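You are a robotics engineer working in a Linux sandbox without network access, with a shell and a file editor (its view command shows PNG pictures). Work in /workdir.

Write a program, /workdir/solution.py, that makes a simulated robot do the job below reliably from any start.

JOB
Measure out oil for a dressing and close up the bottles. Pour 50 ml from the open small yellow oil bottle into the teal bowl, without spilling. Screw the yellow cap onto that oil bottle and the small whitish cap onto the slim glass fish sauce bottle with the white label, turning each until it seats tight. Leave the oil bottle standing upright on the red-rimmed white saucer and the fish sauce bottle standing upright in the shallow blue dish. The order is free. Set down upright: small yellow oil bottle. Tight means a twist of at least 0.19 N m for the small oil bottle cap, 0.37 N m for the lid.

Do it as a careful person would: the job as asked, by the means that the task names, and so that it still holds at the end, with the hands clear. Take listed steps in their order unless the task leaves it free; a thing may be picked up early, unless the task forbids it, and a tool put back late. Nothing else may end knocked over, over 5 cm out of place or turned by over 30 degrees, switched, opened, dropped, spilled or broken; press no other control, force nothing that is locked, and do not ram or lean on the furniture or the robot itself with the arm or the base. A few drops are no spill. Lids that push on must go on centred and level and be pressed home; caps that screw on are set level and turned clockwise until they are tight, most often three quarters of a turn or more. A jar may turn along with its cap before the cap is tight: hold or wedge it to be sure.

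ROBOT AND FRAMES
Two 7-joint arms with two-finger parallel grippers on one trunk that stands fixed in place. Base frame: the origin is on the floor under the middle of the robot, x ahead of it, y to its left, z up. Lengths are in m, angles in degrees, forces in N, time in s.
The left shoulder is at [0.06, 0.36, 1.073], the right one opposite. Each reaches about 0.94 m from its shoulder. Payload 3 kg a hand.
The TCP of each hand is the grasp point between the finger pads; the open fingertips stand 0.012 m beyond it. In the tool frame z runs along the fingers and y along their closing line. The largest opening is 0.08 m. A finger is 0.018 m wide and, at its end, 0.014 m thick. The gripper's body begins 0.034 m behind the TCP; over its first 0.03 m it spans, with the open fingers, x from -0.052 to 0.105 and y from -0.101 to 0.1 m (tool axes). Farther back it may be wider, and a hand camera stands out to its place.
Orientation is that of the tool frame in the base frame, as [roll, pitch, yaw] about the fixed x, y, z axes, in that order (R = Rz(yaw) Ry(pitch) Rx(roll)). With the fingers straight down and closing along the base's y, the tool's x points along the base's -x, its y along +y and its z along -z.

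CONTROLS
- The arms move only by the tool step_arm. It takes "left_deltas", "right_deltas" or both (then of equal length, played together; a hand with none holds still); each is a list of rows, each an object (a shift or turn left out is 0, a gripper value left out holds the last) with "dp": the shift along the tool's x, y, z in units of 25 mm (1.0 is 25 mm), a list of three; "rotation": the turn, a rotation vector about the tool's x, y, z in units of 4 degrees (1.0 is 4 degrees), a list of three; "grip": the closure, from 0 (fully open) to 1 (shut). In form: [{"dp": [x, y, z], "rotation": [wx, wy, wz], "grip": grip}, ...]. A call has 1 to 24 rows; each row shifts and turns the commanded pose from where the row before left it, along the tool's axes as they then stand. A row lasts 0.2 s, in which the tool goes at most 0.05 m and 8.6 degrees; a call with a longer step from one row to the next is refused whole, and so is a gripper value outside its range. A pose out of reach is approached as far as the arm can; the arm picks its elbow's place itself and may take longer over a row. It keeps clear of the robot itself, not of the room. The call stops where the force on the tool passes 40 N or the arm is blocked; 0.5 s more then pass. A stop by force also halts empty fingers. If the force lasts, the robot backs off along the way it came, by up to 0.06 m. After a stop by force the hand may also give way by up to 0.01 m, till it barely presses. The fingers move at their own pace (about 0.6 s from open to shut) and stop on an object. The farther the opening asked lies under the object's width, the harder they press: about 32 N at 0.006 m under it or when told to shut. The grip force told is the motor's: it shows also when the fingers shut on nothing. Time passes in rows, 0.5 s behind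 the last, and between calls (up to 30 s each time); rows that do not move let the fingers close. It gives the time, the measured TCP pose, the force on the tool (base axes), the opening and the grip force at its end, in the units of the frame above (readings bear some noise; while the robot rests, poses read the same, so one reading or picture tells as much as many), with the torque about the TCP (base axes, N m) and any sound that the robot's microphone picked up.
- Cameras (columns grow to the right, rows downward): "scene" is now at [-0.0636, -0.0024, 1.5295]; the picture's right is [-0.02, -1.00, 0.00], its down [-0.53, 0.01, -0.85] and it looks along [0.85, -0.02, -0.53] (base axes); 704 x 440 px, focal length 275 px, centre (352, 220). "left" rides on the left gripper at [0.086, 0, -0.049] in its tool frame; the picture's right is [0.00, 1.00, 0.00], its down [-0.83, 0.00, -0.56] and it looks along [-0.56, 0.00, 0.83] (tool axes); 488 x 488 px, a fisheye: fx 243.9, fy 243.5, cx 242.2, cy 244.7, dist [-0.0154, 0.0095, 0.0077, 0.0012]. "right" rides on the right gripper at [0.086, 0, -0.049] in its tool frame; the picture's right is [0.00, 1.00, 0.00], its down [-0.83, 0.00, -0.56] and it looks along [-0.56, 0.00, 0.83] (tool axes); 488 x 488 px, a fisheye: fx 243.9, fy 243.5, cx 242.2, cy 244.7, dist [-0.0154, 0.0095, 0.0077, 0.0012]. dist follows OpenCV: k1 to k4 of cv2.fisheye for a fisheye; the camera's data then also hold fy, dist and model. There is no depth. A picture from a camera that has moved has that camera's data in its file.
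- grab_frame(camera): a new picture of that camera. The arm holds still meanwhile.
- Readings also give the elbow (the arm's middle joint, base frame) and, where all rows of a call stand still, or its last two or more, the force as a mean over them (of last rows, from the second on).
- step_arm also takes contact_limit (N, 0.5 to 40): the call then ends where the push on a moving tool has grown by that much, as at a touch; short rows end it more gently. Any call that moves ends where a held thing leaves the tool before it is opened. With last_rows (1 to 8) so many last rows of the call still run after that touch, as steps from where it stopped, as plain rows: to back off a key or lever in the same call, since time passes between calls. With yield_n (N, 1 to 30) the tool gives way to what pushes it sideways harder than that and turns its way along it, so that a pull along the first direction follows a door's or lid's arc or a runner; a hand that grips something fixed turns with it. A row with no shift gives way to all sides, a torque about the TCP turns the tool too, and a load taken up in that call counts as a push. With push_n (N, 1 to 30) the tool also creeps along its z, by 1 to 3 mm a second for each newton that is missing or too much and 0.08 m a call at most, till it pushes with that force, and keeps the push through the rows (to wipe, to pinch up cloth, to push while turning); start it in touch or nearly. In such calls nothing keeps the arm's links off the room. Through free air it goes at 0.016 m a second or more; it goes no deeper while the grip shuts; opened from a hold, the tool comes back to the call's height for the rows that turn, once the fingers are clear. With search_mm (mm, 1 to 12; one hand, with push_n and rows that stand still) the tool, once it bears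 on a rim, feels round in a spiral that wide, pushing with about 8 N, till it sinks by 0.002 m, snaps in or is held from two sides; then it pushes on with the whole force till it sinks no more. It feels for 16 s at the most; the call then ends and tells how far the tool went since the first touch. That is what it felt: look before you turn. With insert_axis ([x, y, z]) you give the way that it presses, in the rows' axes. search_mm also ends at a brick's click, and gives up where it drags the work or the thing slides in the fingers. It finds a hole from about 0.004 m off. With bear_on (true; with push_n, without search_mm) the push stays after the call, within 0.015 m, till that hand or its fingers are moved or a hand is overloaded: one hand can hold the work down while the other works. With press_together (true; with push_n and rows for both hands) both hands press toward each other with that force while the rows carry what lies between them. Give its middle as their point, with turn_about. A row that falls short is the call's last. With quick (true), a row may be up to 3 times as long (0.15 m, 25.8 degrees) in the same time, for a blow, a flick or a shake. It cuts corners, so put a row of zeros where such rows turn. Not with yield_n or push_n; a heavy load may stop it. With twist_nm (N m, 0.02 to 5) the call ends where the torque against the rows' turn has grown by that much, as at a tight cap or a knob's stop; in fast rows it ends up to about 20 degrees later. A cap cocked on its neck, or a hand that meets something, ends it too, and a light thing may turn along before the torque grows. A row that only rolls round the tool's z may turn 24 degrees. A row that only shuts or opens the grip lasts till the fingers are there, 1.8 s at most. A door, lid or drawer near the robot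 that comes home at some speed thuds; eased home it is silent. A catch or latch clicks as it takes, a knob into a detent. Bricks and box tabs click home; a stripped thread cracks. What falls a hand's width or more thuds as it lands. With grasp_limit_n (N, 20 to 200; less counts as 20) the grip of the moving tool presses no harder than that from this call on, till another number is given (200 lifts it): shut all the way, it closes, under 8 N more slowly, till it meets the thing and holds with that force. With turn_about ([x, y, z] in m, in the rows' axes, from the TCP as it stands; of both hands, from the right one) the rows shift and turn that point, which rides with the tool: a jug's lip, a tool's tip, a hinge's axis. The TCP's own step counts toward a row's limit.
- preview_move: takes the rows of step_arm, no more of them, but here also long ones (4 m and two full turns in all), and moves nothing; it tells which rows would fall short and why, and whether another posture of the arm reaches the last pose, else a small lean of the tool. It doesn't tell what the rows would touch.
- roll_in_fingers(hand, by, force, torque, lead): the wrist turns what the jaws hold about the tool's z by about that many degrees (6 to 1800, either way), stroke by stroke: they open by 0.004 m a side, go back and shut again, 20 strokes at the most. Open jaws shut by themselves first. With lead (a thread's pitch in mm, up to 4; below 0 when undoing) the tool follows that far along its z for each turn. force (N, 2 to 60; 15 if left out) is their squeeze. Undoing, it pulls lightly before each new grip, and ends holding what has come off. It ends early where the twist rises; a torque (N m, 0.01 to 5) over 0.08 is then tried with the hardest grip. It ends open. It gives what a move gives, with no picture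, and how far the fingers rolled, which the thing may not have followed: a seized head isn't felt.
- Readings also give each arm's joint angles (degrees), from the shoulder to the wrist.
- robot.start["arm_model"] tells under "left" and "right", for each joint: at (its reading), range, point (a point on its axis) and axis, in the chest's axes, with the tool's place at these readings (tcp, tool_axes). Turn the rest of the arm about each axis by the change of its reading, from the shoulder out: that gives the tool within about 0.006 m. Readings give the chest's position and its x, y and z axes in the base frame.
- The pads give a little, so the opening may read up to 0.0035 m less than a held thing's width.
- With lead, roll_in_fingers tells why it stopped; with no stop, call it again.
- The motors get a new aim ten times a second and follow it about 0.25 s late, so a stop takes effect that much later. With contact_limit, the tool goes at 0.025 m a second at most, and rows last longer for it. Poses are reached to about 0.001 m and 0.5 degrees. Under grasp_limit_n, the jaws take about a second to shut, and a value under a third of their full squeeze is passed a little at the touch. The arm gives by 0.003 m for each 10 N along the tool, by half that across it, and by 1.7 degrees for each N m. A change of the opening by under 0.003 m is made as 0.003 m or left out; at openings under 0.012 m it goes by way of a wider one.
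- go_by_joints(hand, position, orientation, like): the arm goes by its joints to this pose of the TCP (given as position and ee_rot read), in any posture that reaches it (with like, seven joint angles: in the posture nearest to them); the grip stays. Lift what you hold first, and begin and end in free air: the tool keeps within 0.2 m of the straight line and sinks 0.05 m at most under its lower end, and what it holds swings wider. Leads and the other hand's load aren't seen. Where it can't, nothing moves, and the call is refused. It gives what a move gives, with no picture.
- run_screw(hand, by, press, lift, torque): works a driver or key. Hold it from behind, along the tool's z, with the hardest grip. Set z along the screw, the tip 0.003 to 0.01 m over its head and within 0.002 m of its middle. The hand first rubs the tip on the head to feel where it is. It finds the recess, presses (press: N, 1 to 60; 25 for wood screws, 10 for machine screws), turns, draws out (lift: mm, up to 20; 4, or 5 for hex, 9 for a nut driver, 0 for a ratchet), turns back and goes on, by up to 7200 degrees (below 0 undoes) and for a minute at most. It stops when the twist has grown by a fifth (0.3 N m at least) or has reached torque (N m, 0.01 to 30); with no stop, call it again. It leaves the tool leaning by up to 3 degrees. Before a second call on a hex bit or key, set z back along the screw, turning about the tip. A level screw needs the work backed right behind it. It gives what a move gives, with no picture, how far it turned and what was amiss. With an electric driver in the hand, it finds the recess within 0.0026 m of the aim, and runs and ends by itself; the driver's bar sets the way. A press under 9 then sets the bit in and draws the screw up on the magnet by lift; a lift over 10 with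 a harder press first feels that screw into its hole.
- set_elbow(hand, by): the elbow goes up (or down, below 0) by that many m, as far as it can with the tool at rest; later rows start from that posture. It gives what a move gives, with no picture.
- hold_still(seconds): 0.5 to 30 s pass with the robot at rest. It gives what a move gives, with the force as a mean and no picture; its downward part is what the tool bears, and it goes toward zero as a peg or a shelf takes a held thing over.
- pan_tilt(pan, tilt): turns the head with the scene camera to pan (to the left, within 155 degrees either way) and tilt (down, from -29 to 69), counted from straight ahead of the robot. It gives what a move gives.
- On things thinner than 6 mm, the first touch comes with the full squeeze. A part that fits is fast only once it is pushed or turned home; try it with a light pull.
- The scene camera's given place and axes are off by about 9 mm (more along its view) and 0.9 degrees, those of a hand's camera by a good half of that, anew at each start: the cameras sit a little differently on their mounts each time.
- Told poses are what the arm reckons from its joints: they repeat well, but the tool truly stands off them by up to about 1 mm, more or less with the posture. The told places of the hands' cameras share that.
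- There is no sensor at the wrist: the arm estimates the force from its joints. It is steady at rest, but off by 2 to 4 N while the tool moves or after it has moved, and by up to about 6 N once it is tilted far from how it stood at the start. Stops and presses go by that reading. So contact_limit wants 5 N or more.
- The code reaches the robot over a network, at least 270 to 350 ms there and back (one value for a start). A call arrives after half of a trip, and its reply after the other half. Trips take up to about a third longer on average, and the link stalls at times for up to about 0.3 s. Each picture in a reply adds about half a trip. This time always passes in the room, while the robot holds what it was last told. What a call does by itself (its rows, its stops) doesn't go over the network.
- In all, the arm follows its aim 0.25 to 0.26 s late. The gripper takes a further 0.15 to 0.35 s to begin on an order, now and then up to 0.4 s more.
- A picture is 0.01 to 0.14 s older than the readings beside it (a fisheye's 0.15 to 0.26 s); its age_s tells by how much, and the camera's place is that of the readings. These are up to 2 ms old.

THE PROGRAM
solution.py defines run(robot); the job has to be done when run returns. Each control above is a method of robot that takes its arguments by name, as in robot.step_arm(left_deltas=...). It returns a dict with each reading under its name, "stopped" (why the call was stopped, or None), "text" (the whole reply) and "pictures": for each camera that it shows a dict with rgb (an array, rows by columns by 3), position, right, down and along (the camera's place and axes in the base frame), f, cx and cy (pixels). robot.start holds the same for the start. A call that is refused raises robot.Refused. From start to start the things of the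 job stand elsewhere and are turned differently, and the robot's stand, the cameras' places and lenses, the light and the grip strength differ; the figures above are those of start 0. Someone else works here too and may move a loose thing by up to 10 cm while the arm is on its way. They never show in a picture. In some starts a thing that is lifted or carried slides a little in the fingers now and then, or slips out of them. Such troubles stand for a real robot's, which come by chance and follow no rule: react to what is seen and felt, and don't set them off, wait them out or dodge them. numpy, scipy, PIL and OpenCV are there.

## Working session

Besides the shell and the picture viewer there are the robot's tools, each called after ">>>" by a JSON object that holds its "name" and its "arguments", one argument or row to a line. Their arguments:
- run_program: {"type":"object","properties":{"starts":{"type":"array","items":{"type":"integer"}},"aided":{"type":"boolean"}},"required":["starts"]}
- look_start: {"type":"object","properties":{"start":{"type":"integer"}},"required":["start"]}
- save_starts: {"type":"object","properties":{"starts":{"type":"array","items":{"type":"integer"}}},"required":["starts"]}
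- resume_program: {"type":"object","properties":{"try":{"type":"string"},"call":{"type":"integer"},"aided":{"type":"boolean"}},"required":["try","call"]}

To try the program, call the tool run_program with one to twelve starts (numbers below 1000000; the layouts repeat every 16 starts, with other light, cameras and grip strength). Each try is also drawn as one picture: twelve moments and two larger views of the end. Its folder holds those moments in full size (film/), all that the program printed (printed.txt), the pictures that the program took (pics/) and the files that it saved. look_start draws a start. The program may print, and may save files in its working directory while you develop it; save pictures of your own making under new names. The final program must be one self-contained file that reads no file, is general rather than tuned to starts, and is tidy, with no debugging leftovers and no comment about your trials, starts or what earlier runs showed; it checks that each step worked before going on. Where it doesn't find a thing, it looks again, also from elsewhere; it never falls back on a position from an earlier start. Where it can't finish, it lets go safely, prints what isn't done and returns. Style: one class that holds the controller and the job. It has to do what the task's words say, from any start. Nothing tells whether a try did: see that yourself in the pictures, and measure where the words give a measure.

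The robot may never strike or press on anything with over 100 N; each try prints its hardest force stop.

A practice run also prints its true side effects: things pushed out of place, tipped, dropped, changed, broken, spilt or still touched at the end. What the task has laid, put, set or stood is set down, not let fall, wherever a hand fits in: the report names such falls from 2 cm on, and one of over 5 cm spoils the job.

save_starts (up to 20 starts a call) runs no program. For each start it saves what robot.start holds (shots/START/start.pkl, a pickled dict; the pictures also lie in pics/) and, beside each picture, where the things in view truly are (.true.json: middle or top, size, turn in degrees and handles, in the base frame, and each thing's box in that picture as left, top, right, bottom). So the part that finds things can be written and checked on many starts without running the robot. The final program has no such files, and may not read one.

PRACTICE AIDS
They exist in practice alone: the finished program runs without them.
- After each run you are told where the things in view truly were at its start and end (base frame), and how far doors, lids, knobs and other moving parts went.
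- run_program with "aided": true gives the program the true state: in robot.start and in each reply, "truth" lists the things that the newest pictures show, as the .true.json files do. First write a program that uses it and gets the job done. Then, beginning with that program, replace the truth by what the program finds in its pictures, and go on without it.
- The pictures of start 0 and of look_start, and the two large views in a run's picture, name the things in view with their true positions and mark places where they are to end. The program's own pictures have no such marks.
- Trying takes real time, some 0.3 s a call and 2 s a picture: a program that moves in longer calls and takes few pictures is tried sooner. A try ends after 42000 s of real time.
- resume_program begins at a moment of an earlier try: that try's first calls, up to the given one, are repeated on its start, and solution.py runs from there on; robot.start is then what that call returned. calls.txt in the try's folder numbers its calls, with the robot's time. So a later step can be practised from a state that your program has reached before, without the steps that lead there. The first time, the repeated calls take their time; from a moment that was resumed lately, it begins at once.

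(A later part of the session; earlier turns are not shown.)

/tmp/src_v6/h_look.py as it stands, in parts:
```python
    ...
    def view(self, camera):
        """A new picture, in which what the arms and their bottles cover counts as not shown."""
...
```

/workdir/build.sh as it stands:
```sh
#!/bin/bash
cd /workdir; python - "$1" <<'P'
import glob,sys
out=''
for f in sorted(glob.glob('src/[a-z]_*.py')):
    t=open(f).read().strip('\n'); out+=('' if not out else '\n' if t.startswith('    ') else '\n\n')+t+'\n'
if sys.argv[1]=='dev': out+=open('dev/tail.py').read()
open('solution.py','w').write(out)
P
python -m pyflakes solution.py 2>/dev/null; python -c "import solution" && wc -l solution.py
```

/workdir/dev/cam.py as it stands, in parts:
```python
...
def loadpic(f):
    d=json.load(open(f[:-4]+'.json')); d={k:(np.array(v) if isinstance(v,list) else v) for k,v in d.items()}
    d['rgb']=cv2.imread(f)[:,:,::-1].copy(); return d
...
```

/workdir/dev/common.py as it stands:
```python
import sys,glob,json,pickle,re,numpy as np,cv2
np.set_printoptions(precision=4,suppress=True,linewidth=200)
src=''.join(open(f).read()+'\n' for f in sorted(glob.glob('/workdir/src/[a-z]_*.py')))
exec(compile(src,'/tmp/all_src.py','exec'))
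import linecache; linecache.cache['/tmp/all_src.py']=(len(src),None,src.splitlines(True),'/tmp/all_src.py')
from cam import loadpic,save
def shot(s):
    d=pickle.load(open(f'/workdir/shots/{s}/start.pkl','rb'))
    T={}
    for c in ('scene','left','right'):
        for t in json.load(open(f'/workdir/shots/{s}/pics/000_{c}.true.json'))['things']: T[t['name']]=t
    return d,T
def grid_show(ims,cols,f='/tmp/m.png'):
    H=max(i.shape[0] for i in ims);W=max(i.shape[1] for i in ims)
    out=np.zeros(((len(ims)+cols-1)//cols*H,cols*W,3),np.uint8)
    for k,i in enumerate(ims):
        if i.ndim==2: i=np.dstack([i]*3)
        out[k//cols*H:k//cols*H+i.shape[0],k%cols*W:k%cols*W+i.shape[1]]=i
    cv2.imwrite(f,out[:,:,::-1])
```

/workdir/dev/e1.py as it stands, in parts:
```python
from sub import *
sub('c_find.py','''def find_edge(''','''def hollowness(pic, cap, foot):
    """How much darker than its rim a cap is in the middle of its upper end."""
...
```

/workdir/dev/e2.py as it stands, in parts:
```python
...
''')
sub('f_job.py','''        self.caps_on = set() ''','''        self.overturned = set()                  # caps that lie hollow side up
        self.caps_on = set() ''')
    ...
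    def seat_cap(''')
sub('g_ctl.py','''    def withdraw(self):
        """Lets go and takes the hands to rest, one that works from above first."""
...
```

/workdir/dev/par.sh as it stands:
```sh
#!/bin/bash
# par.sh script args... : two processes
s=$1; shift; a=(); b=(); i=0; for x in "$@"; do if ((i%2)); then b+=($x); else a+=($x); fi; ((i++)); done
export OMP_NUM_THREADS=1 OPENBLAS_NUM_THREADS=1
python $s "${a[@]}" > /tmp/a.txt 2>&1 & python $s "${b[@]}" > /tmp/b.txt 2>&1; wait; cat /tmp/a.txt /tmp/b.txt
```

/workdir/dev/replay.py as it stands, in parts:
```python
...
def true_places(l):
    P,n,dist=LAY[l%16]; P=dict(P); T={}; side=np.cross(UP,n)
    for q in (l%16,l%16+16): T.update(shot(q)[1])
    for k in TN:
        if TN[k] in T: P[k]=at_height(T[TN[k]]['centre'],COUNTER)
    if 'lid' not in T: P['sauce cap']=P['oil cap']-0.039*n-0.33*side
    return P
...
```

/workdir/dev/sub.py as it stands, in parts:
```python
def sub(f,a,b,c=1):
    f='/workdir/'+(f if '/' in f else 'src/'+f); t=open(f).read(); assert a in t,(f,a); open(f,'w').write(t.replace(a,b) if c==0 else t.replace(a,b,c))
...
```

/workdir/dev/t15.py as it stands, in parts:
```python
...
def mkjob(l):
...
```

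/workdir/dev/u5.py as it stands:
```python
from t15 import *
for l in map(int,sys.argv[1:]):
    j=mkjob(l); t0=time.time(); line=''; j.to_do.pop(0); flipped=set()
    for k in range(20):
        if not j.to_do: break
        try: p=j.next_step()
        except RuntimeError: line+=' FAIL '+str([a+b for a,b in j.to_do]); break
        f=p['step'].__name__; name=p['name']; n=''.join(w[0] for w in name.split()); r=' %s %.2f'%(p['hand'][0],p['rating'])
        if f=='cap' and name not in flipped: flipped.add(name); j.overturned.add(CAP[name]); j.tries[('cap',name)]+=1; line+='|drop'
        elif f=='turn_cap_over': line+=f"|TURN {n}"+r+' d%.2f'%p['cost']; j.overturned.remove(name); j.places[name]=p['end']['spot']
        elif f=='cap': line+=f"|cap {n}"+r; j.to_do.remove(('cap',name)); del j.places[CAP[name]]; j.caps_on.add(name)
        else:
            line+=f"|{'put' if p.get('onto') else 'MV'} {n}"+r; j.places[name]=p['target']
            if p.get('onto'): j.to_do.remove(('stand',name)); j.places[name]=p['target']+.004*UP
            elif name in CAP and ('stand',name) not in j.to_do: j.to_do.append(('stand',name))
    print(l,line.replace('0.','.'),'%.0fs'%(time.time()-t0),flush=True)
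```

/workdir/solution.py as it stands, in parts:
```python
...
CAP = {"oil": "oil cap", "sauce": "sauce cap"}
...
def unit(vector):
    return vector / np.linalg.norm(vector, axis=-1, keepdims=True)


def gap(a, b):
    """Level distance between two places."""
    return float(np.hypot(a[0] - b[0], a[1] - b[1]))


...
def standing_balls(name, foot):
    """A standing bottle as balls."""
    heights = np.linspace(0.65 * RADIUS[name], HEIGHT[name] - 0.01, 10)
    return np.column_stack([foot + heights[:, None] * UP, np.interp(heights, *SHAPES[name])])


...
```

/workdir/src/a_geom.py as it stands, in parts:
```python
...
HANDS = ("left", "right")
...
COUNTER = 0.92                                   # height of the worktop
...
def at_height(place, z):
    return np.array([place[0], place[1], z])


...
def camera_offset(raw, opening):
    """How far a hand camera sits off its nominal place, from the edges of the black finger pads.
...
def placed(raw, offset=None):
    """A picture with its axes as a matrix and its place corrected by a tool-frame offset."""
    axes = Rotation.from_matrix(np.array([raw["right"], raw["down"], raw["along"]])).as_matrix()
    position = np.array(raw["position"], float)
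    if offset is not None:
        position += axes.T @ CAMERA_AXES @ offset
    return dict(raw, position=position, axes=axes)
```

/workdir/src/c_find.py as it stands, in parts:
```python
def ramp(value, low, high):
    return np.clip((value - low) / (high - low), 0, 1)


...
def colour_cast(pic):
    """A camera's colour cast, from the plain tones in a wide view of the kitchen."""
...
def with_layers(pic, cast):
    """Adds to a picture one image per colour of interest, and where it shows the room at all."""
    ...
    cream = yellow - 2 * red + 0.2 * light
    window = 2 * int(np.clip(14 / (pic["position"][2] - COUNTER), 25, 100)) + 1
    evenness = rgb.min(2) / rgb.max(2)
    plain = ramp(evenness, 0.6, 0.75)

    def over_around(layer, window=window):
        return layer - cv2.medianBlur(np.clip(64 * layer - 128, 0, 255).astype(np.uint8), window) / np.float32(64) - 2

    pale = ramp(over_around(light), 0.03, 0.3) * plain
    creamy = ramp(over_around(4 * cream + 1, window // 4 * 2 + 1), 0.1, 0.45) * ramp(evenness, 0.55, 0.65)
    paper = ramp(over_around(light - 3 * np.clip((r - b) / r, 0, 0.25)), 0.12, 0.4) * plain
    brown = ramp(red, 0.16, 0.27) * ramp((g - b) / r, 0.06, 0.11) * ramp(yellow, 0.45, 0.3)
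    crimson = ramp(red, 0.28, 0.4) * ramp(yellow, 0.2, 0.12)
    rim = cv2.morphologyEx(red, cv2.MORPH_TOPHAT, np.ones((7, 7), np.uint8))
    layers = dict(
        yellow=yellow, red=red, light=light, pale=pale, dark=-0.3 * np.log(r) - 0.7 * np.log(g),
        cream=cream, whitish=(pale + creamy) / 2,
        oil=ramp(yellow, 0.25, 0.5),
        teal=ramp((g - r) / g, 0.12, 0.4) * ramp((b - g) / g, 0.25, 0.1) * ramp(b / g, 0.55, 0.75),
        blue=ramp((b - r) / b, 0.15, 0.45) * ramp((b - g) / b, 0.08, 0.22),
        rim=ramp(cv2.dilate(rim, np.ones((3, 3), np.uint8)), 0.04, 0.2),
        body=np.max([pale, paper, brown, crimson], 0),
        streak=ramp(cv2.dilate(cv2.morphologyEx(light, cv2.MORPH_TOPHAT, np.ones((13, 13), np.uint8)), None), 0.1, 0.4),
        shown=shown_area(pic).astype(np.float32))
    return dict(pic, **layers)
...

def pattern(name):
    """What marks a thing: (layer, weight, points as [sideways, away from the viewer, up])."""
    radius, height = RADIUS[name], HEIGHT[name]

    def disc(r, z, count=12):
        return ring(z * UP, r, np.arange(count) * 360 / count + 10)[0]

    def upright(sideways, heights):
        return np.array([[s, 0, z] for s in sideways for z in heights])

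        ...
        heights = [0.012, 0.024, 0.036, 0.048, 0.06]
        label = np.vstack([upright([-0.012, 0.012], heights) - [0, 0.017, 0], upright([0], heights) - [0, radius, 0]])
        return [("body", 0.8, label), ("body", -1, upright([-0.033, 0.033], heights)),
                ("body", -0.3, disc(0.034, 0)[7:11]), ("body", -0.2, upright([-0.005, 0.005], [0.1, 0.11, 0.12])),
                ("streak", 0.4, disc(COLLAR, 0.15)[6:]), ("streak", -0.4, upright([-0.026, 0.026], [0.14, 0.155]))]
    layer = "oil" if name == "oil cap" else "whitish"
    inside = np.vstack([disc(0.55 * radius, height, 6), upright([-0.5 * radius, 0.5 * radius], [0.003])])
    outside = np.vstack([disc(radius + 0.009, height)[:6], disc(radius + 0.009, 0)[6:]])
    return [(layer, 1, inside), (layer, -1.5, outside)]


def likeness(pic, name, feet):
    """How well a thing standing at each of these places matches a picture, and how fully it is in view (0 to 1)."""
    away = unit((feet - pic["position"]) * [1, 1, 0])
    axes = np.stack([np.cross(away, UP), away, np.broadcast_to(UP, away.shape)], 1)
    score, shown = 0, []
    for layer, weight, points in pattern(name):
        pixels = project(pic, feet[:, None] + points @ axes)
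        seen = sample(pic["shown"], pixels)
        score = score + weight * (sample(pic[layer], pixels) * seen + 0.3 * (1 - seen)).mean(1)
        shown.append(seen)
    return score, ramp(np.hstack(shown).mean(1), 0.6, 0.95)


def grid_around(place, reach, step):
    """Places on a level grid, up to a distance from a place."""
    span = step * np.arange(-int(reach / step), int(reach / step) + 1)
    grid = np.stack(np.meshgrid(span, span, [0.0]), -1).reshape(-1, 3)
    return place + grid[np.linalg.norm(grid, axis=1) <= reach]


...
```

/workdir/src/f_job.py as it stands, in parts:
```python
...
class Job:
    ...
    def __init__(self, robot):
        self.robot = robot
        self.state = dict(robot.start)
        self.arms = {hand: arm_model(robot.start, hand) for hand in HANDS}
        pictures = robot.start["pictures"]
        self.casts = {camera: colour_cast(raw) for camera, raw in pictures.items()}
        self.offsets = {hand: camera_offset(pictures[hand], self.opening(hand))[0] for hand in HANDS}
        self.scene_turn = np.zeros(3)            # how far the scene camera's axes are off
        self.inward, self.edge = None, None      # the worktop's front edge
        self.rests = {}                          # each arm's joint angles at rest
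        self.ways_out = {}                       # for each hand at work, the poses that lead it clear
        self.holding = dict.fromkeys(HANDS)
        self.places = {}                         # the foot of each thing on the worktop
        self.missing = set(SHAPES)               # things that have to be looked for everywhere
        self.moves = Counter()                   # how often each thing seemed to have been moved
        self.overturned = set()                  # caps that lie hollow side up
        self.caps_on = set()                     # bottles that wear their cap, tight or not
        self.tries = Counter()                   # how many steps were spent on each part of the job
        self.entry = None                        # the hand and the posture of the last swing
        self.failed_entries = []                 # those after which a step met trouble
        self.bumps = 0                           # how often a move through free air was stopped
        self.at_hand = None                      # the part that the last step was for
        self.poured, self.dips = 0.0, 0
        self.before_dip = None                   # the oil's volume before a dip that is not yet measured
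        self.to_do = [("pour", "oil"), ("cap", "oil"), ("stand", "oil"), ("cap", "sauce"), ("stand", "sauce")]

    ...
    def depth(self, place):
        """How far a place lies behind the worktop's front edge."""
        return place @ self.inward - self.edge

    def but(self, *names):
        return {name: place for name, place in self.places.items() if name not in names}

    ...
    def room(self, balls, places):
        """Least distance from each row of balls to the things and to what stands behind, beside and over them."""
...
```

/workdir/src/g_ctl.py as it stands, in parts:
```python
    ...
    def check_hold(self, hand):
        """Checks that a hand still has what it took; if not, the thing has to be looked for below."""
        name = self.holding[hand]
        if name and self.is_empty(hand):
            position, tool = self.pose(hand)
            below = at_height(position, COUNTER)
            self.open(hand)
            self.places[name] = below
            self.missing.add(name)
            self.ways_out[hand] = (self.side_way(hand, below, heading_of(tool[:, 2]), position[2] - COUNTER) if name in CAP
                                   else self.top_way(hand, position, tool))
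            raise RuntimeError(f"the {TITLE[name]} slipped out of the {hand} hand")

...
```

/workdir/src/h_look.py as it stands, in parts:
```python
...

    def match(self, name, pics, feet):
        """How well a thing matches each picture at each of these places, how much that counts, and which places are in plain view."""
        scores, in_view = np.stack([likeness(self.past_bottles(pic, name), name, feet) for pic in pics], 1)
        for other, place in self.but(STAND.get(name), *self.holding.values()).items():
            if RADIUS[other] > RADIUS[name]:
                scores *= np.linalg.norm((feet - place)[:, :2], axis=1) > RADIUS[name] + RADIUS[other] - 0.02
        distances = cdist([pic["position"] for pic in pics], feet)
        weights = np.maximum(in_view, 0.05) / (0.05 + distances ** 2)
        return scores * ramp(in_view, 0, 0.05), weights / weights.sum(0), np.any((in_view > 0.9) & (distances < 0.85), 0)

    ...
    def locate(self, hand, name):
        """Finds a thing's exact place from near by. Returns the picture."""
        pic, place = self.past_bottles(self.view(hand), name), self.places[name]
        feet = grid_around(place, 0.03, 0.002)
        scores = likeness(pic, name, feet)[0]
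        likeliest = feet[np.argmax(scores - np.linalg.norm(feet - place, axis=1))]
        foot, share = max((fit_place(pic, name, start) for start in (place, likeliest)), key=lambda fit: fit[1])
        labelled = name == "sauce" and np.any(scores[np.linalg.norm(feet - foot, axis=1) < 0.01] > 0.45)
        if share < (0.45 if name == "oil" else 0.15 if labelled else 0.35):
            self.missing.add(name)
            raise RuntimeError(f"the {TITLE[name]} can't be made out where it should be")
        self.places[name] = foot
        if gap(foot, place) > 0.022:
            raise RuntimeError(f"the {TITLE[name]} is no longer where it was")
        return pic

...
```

View /tmp/m.png

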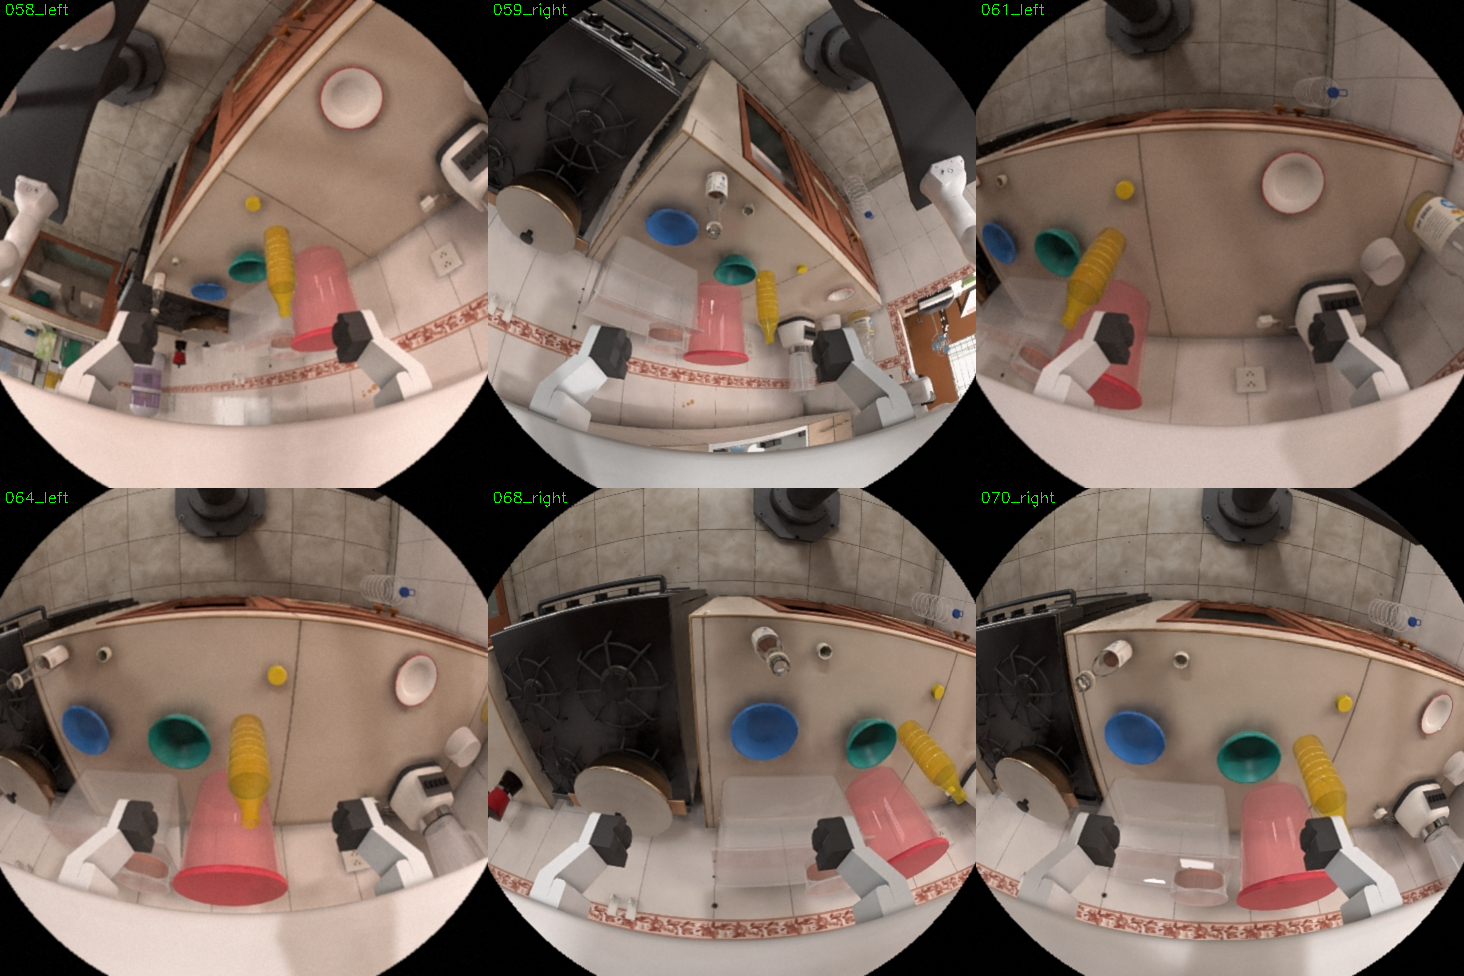

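```bash
cd /workdir/dev; python - <<'P'
from sub import *
sub('c_find.py','''    pale = ramp(over_around(light), 0.03, 0.3) * plain
''','''    lighter = over_around(light)
    pale = ramp(lighter, 0.03, 0.3) * plain
''')
sub('c_find.py','cream=cream, whitish=(pale + creamy) / 2,','cream=cream, whitish=(pale + creamy) / 2, shade=ramp(-lighter, 0.15, 0.5),')
sub('c_find.py','''def pattern(name):
    """What marks a thing: (layer''','''def pattern(name, overturned):
    """What marks a thing: (layer''')
sub('c_find.py','''    return [(layer, 1, inside), (layer, -1.5, outside)]


def likeness(pic, name, feet):''','''    if overturned and name == "sauce cap":
        wall = np.vstack([disc(0.9 * radius, height), disc(radius, 0.7 * height)[6:]])
        return [("shade", 0.7, disc(0.3 * radius, height, 6)), ("shade", -0.7, outside), ("shade", -0.3, wall),
                (layer, 0.8, wall), (layer, -1.2, outside)]
    return [(layer, 1, inside), (layer, -1.5, outside)]


def likeness(pic, name, feet, overturned=False):''')
sub('c_find.py','in pattern(name):','in pattern(name, overturned):')
sub('f_job.py','''        self.overturned = set() ''','''        self.fallen = set()                      # things that have slipped out of a hand
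        self.overturned = set() ''')
sub('g_ctl.py','''            self.missing.add(name)
''','''            self.missing.add(name)
            self.fallen.add(name)
''')
sub('h_look.py','''    def match(self''','''    def resemblance(self, pic, name, feet):
        """A thing's likeness; one that has fallen may lie either way up."""
        return np.max([likeness(pic, name, feet, overturned) for overturned in {False, name in self.fallen}], 0)

    def match(self''')
sub('h_look.py','np.stack([likeness(self.past_bottles','np.stack([self.resemblance(self.past_bottles')
sub('h_look.py','scores = likeness(pic, name, feet)[0]','scores = self.resemblance(pic, name, feet)[0]')
P
for s in 609 620 622 608 616; do echo == $s; grep "STEP\|TRACK\|HOLLOW" ../runs/046_start$s/log.txt | sed -E 's/.*STEP ([a-z_]+).*/\n\1/; s/.*HOLLOW.* /H/' | sed -E "s/.*\| $( [ $s = 608 -o $s = 616 ] && echo oil || echo sauce) cap ([^|]*)\|.*/\1/; s/.*TRACK.*//" | tr '\n' ' '; echo; done
cat > u6.py <<'P'
from replay import *
from t15 import mkjob
def load(run,l):
    d=f'/workdir/runs/{run}/pics/'; j=mkjob(l); j.places=true_places(l)
    raws={c:loadpic(d+f'000_{c}.png') for c in (*HANDS,'scene')}
    casts={c:colour_cast(raws[c]) for c in raws}; offs={c:camera_offset(raws[c],0.0799)[0] for c in HANDS}
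    def get(n):
        c=n.split('_')[1]; return with_layers(placed(loadpic(d+n+'.png'),offs.get(c)),casts[c])
    return j,get
j,get=load('046_start612',4); j.fallen={'sauce cap'}
for ns in ('058_left 059_right 061_left 064_left 068_right 070_right','058_left 059_right'):
    pics=[get(n) for n in ns.split()]
    feet=grid_around(at_height(np.mean(list(j.places.values()),0),COUNTER),0.75,0.005); feet=feet[(j.depth(feet)>0.012)&(j.depth(feet)<0.47)]
    feet=feet[j.room(np.c_[feet,np.zeros(len(feet))][:,None],{})>0]
    sc,w,_=j.match('sauce cap',pics,feet); s=(sc*w).sum(0); i=s.argmax(); far=np.linalg.norm(feet-feet[i],axis=1)>0.04
    print(feet[i],s[i],sc[:,i],sc[:,~far].max(1),w[:,i],s[far].max(),feet[far][s[far].argmax()])
P
python u6.py
```

```text
== 609
 0.87   turn_cap_over 0.95  0.94  H0.009 0.35   cap 0.30  0.26  0.27  0.41  0.19  0.31<0.33@20  H0.694 0.32   turn_cap_over 0.28  0.19<0.40@20  H0.619 0.84   cap 0.89  0.89  0.86  0.85  0.99  0.97  H-0.041 
== 620
 0.80   turn_cap_over 0.96  0.96  H-0.017 0.44   shift_cap 0.46  0.48  H0.405 0.46   turn_cap_over 0.45  0.50  H0.291 0.82   shift_cap 0.97  0.96  H0.000 0.68   carry 0.79  0.75  0.67  0.71  0.77  0.78  0.78  0.69   cap 0.76  0.75  0.75  0.76  0.90  0.87  H-0.035 
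== 622
 0.82?   carry 0.95?  0.94?  0.91?  0.82?  0.86?  0.81?  0.83?  0.76   turn_cap_over 0.89  0.88  H0.007 0.30<0.32@17   cap 0.26  0.16?<0.19@16  0.29?  0.33?<0.34@16  0.25  0.37  H0.438 0.25<0.29@20   turn_cap_over 0.13  0.21  H0.771 0.69   cap 0.85  0.81?  0.70?  0.68?  0.93  0.92  H-0.046 
== 608
 0.97   turn_cap_over 0.97  0.99  H-0.022 0.97   carry 0.83  0.79  0.84  0.81  0.94  0.94  0.00?  0.93   cap 0.96  0.95  0.94  1.00  1.00  1.00  H0.533 0.97   turn_cap_over 0.98  0.99  H0.457 0.97   cap 0.98  0.95  0.94  1.00  1.00  1.00  H0.016 
== 616
 0.98   turn_cap_over 0.99  0.99  H0.053 0.81   carry 0.80  0.79  0.78  0.78  0.83  0.83  0.83  0.83   shift_cap 0.91  0.95  H0.844 0.84   turn_cap_over 0.91  0.95  H0.855 0.88   shift_cap 0.95  0.97  H-0.008 0.88   carry 0.81  0.83  0.85?  0.76?  0.80?  0.71?<0.78@17  0.00?  0.87   cap 0.96  0.96  0.94  1.00  1.00  1.00  H-0.008 
[ 0.6296 -0.1147  0.92  ] 0.9075334565871522 [0.4582 0.8039 0.8006 1.1549 1.0208 0.8898] [0.5989 0.8169 0.8578 1.1549 1.0208 0.9649] [0.0869 0.1507 0.1165 0.187  0.2213 0.2376] 0.3119772627519134 [ 0.6946 -0.4897  0.92  ]
[ 0.6296 -0.1197  0.92  ] 0.7043918857204863 [0.5989 0.7642] [0.5989 0.8169] [0.3617 0.6383] 0.4792807327054048 [ 0.6696 -0.3947  0.92  ]
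```

```bash
cd /workdir; pkill -f u5.py; ./build.sh; awk 'length>130{print FILENAME":"FNR": "length}' solution.py; cd dev; timeout 300 ./par.sh t15.py 0 1 2 3 10 13; diff -r /tmp/src_v6 ../src | grep -c '^>' ; cp -r ../src /tmp/src_v7
```

```text
1755 solution.py
solution.py:460: 131
solution.py:953: 134
solution.py:974: 131
solution.py:1239: 143
solution.py:1247: 134
solution.py:1298: 131
0 |pour l 1.24|MV o l 1.10|cap o l 1.10|put o l .77|MV s r .80|cap s r .80|put s l 1.60 19s
2 |pour l .97|MV s l .79|cap s r .79|put s r 1.47|MV o l .97|cap o l 1.08|put o l .77 14s
10 |pour l .76|MV s l .79|MV o l .79|cap o l .79|MV s l .68|put o l .68|MV sc l .89|MV s l .89|cap s l .89|put s l 1.60 62s
1 |pour l 1.50|cap s r .82|put s r 1.60|MV o l 1.04|cap o l 1.04|put o l .77 8s
3 |pour l 1.60|MV o l 1.10|cap o l 1.10|put o l .77|MV s r 1.10|cap s r 1.10|put s r 1.60 9s
13 |pour l .90|MV oc l .98|MV o l .98|cap o l 1.06|put o l .77|MV s r .64|MV sc r .64|cap s r .90|put s r 1.46 130s
151
```

```bash
cd /workdir; for n in 460 953 974 1239 1247 1298; do sed -n "$((n-1)),$((n+1))p" solution.py; echo --; done
```

```text
    pixels = project(pic, points + slides[:, None, None] * UP)
    light, yellow = (sample(pic[layer], pixels + [0, 1.3]) - sample(pic[layer], pixels - [0, 1.3]) for layer in ("dark", "yellow"))
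    return float(slides[np.tanh(np.hypot(light, 2 * yellow) / 0.2).mean(1).argmax()])
--
            paths = [self.top_way(hand, *self.screwing_pose(hand, name, spot, 90, -SEATED))[::-1]
                     + [self.screwing_pose(hand, name, spot, roll, -SEATED) for roll in (45, 0, 60, 120, 180, 240)] for spot in spots]
            ratings, angles = self.rate(hand, DOWN_POSTURE, paths, places, TRUNK_BALLS, fresh=True)
--
            picks = [pick_past(arm_balls(self.arms[holder], grip["angles"][None])[0]) for grip in grips]
            pick = best_of([dict(pick, grip=grip, rating=min(pick["rating"], grip["rating"])) for pick, grip in zip(picks, grips)])
            if not still_best(pick):
--
        balls = [standing_balls(other, place) + [0, 0, 0, 0.004] for other, place in self.but(name).items()
                 if other in CAP and (name not in self.places or gap(place, pic["position"]) < gap(self.places[name], pic["position"]) + 0.15)]
        return without(pic, np.reshape(balls, (-1, 4)))
--
    def match(self, name, pics, feet):
        """How well a thing matches each picture at each of these places, how much that counts, and which places are in plain view."""
        scores, in_view = np.stack([self.resemblance(self.past_bottles(pic, name), name, feet) for pic in pics], 1)
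--
            sights = np.array([[place - pic["position"]] for pic in pics])
            in_line = np.linalg.norm(np.cross(feet - place, unit(sights)), axis=2) < 0.009 + 0.015 * np.linalg.norm(sights, axis=2)
            stayed = max(scores.max(1, where=in_line, initial=-1) @ weights[:, 0],
--
```

```bash
cd /workdir/dev; python - <<'P'
from sub import *
sub('c_find.py','''pixels - [0, 1.3]) for layer in ("dark", "yellow"))''','''pixels - [0, 1.3])
                     for layer in ("dark", "yellow"))''')
sub('f_job.py','''180, 240)] for spot in spots]''','''180, 240)]
                     for spot in spots]''')
sub('f_job.py','''grip["rating"])) for pick, grip in zip(picks, grips)])''','''grip["rating"]))
                            for pick, grip in zip(picks, grips)])''')
sub('h_look.py','''        balls = [standing_balls(other, place) + [0, 0, 0, 0.004] for other, place in self.but(name).items()
                 if other in CAP and (name not in self.places or gap(place, pic["position"]) < gap(self.places[name], pic["position"]) + 0.15)]
''','''        within = gap(self.places[name], pic["position"]) + 0.15 if name in self.places else np.inf
        balls = [standing_balls(other, place) + [0, 0, 0, 0.004] for other, place in self.but(name).items()
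                 if other in CAP and gap(place, pic["position"]) < within]
''')
sub('h_look.py','How well a thing matches each picture at each of these places, how much that counts, and which places are in plain view.','How well a thing matches each picture at each place, how much that counts, and which places are in plain view.')
sub('h_look.py','''            in_line = np.linalg.norm(np.cross(feet - place, unit(sights)), axis=2) < 0.009 + 0.015 * np.linalg.norm(sights, axis=2)
''','''            aside = np.linalg.norm(np.cross(feet - place, unit(sights)), axis=2)
            in_line = aside < 0.009 + 0.015 * np.linalg.norm(sights, axis=2)
''')
P
python u6.py; cd ..; ./build.sh; awk 'length>130' solution.py | wc -l; rm -rf /tmp/src_v7; cp -r src /tmp/src_v7; tail -n 5 solution.py
```

```text
[ 0.6296 -0.1147  0.92  ] 0.9075334565871522 [0.4582 0.8039 0.8006 1.1549 1.0208 0.8898] [0.5989 0.8169 0.8578 1.1549 1.0208 0.9649] [0.0869 0.1507 0.1165 0.187  0.2213 0.2376] 0.3119772627519134 [ 0.6946 -0.4897  0.92  ]
[ 0.6296 -0.1197  0.92  ] 0.7043918857204863 [0.5989 0.7642] [0.5989 0.8169] [0.3617 0.6383] 0.4792807327054048 [ 0.6696 -0.3947  0.92  ]
1760 solution.py
0
                                "stand": f"standing the {TITLE[name]} on the {STAND[name]}"}[job])


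def run(robot):
    Job(robot).run()
```

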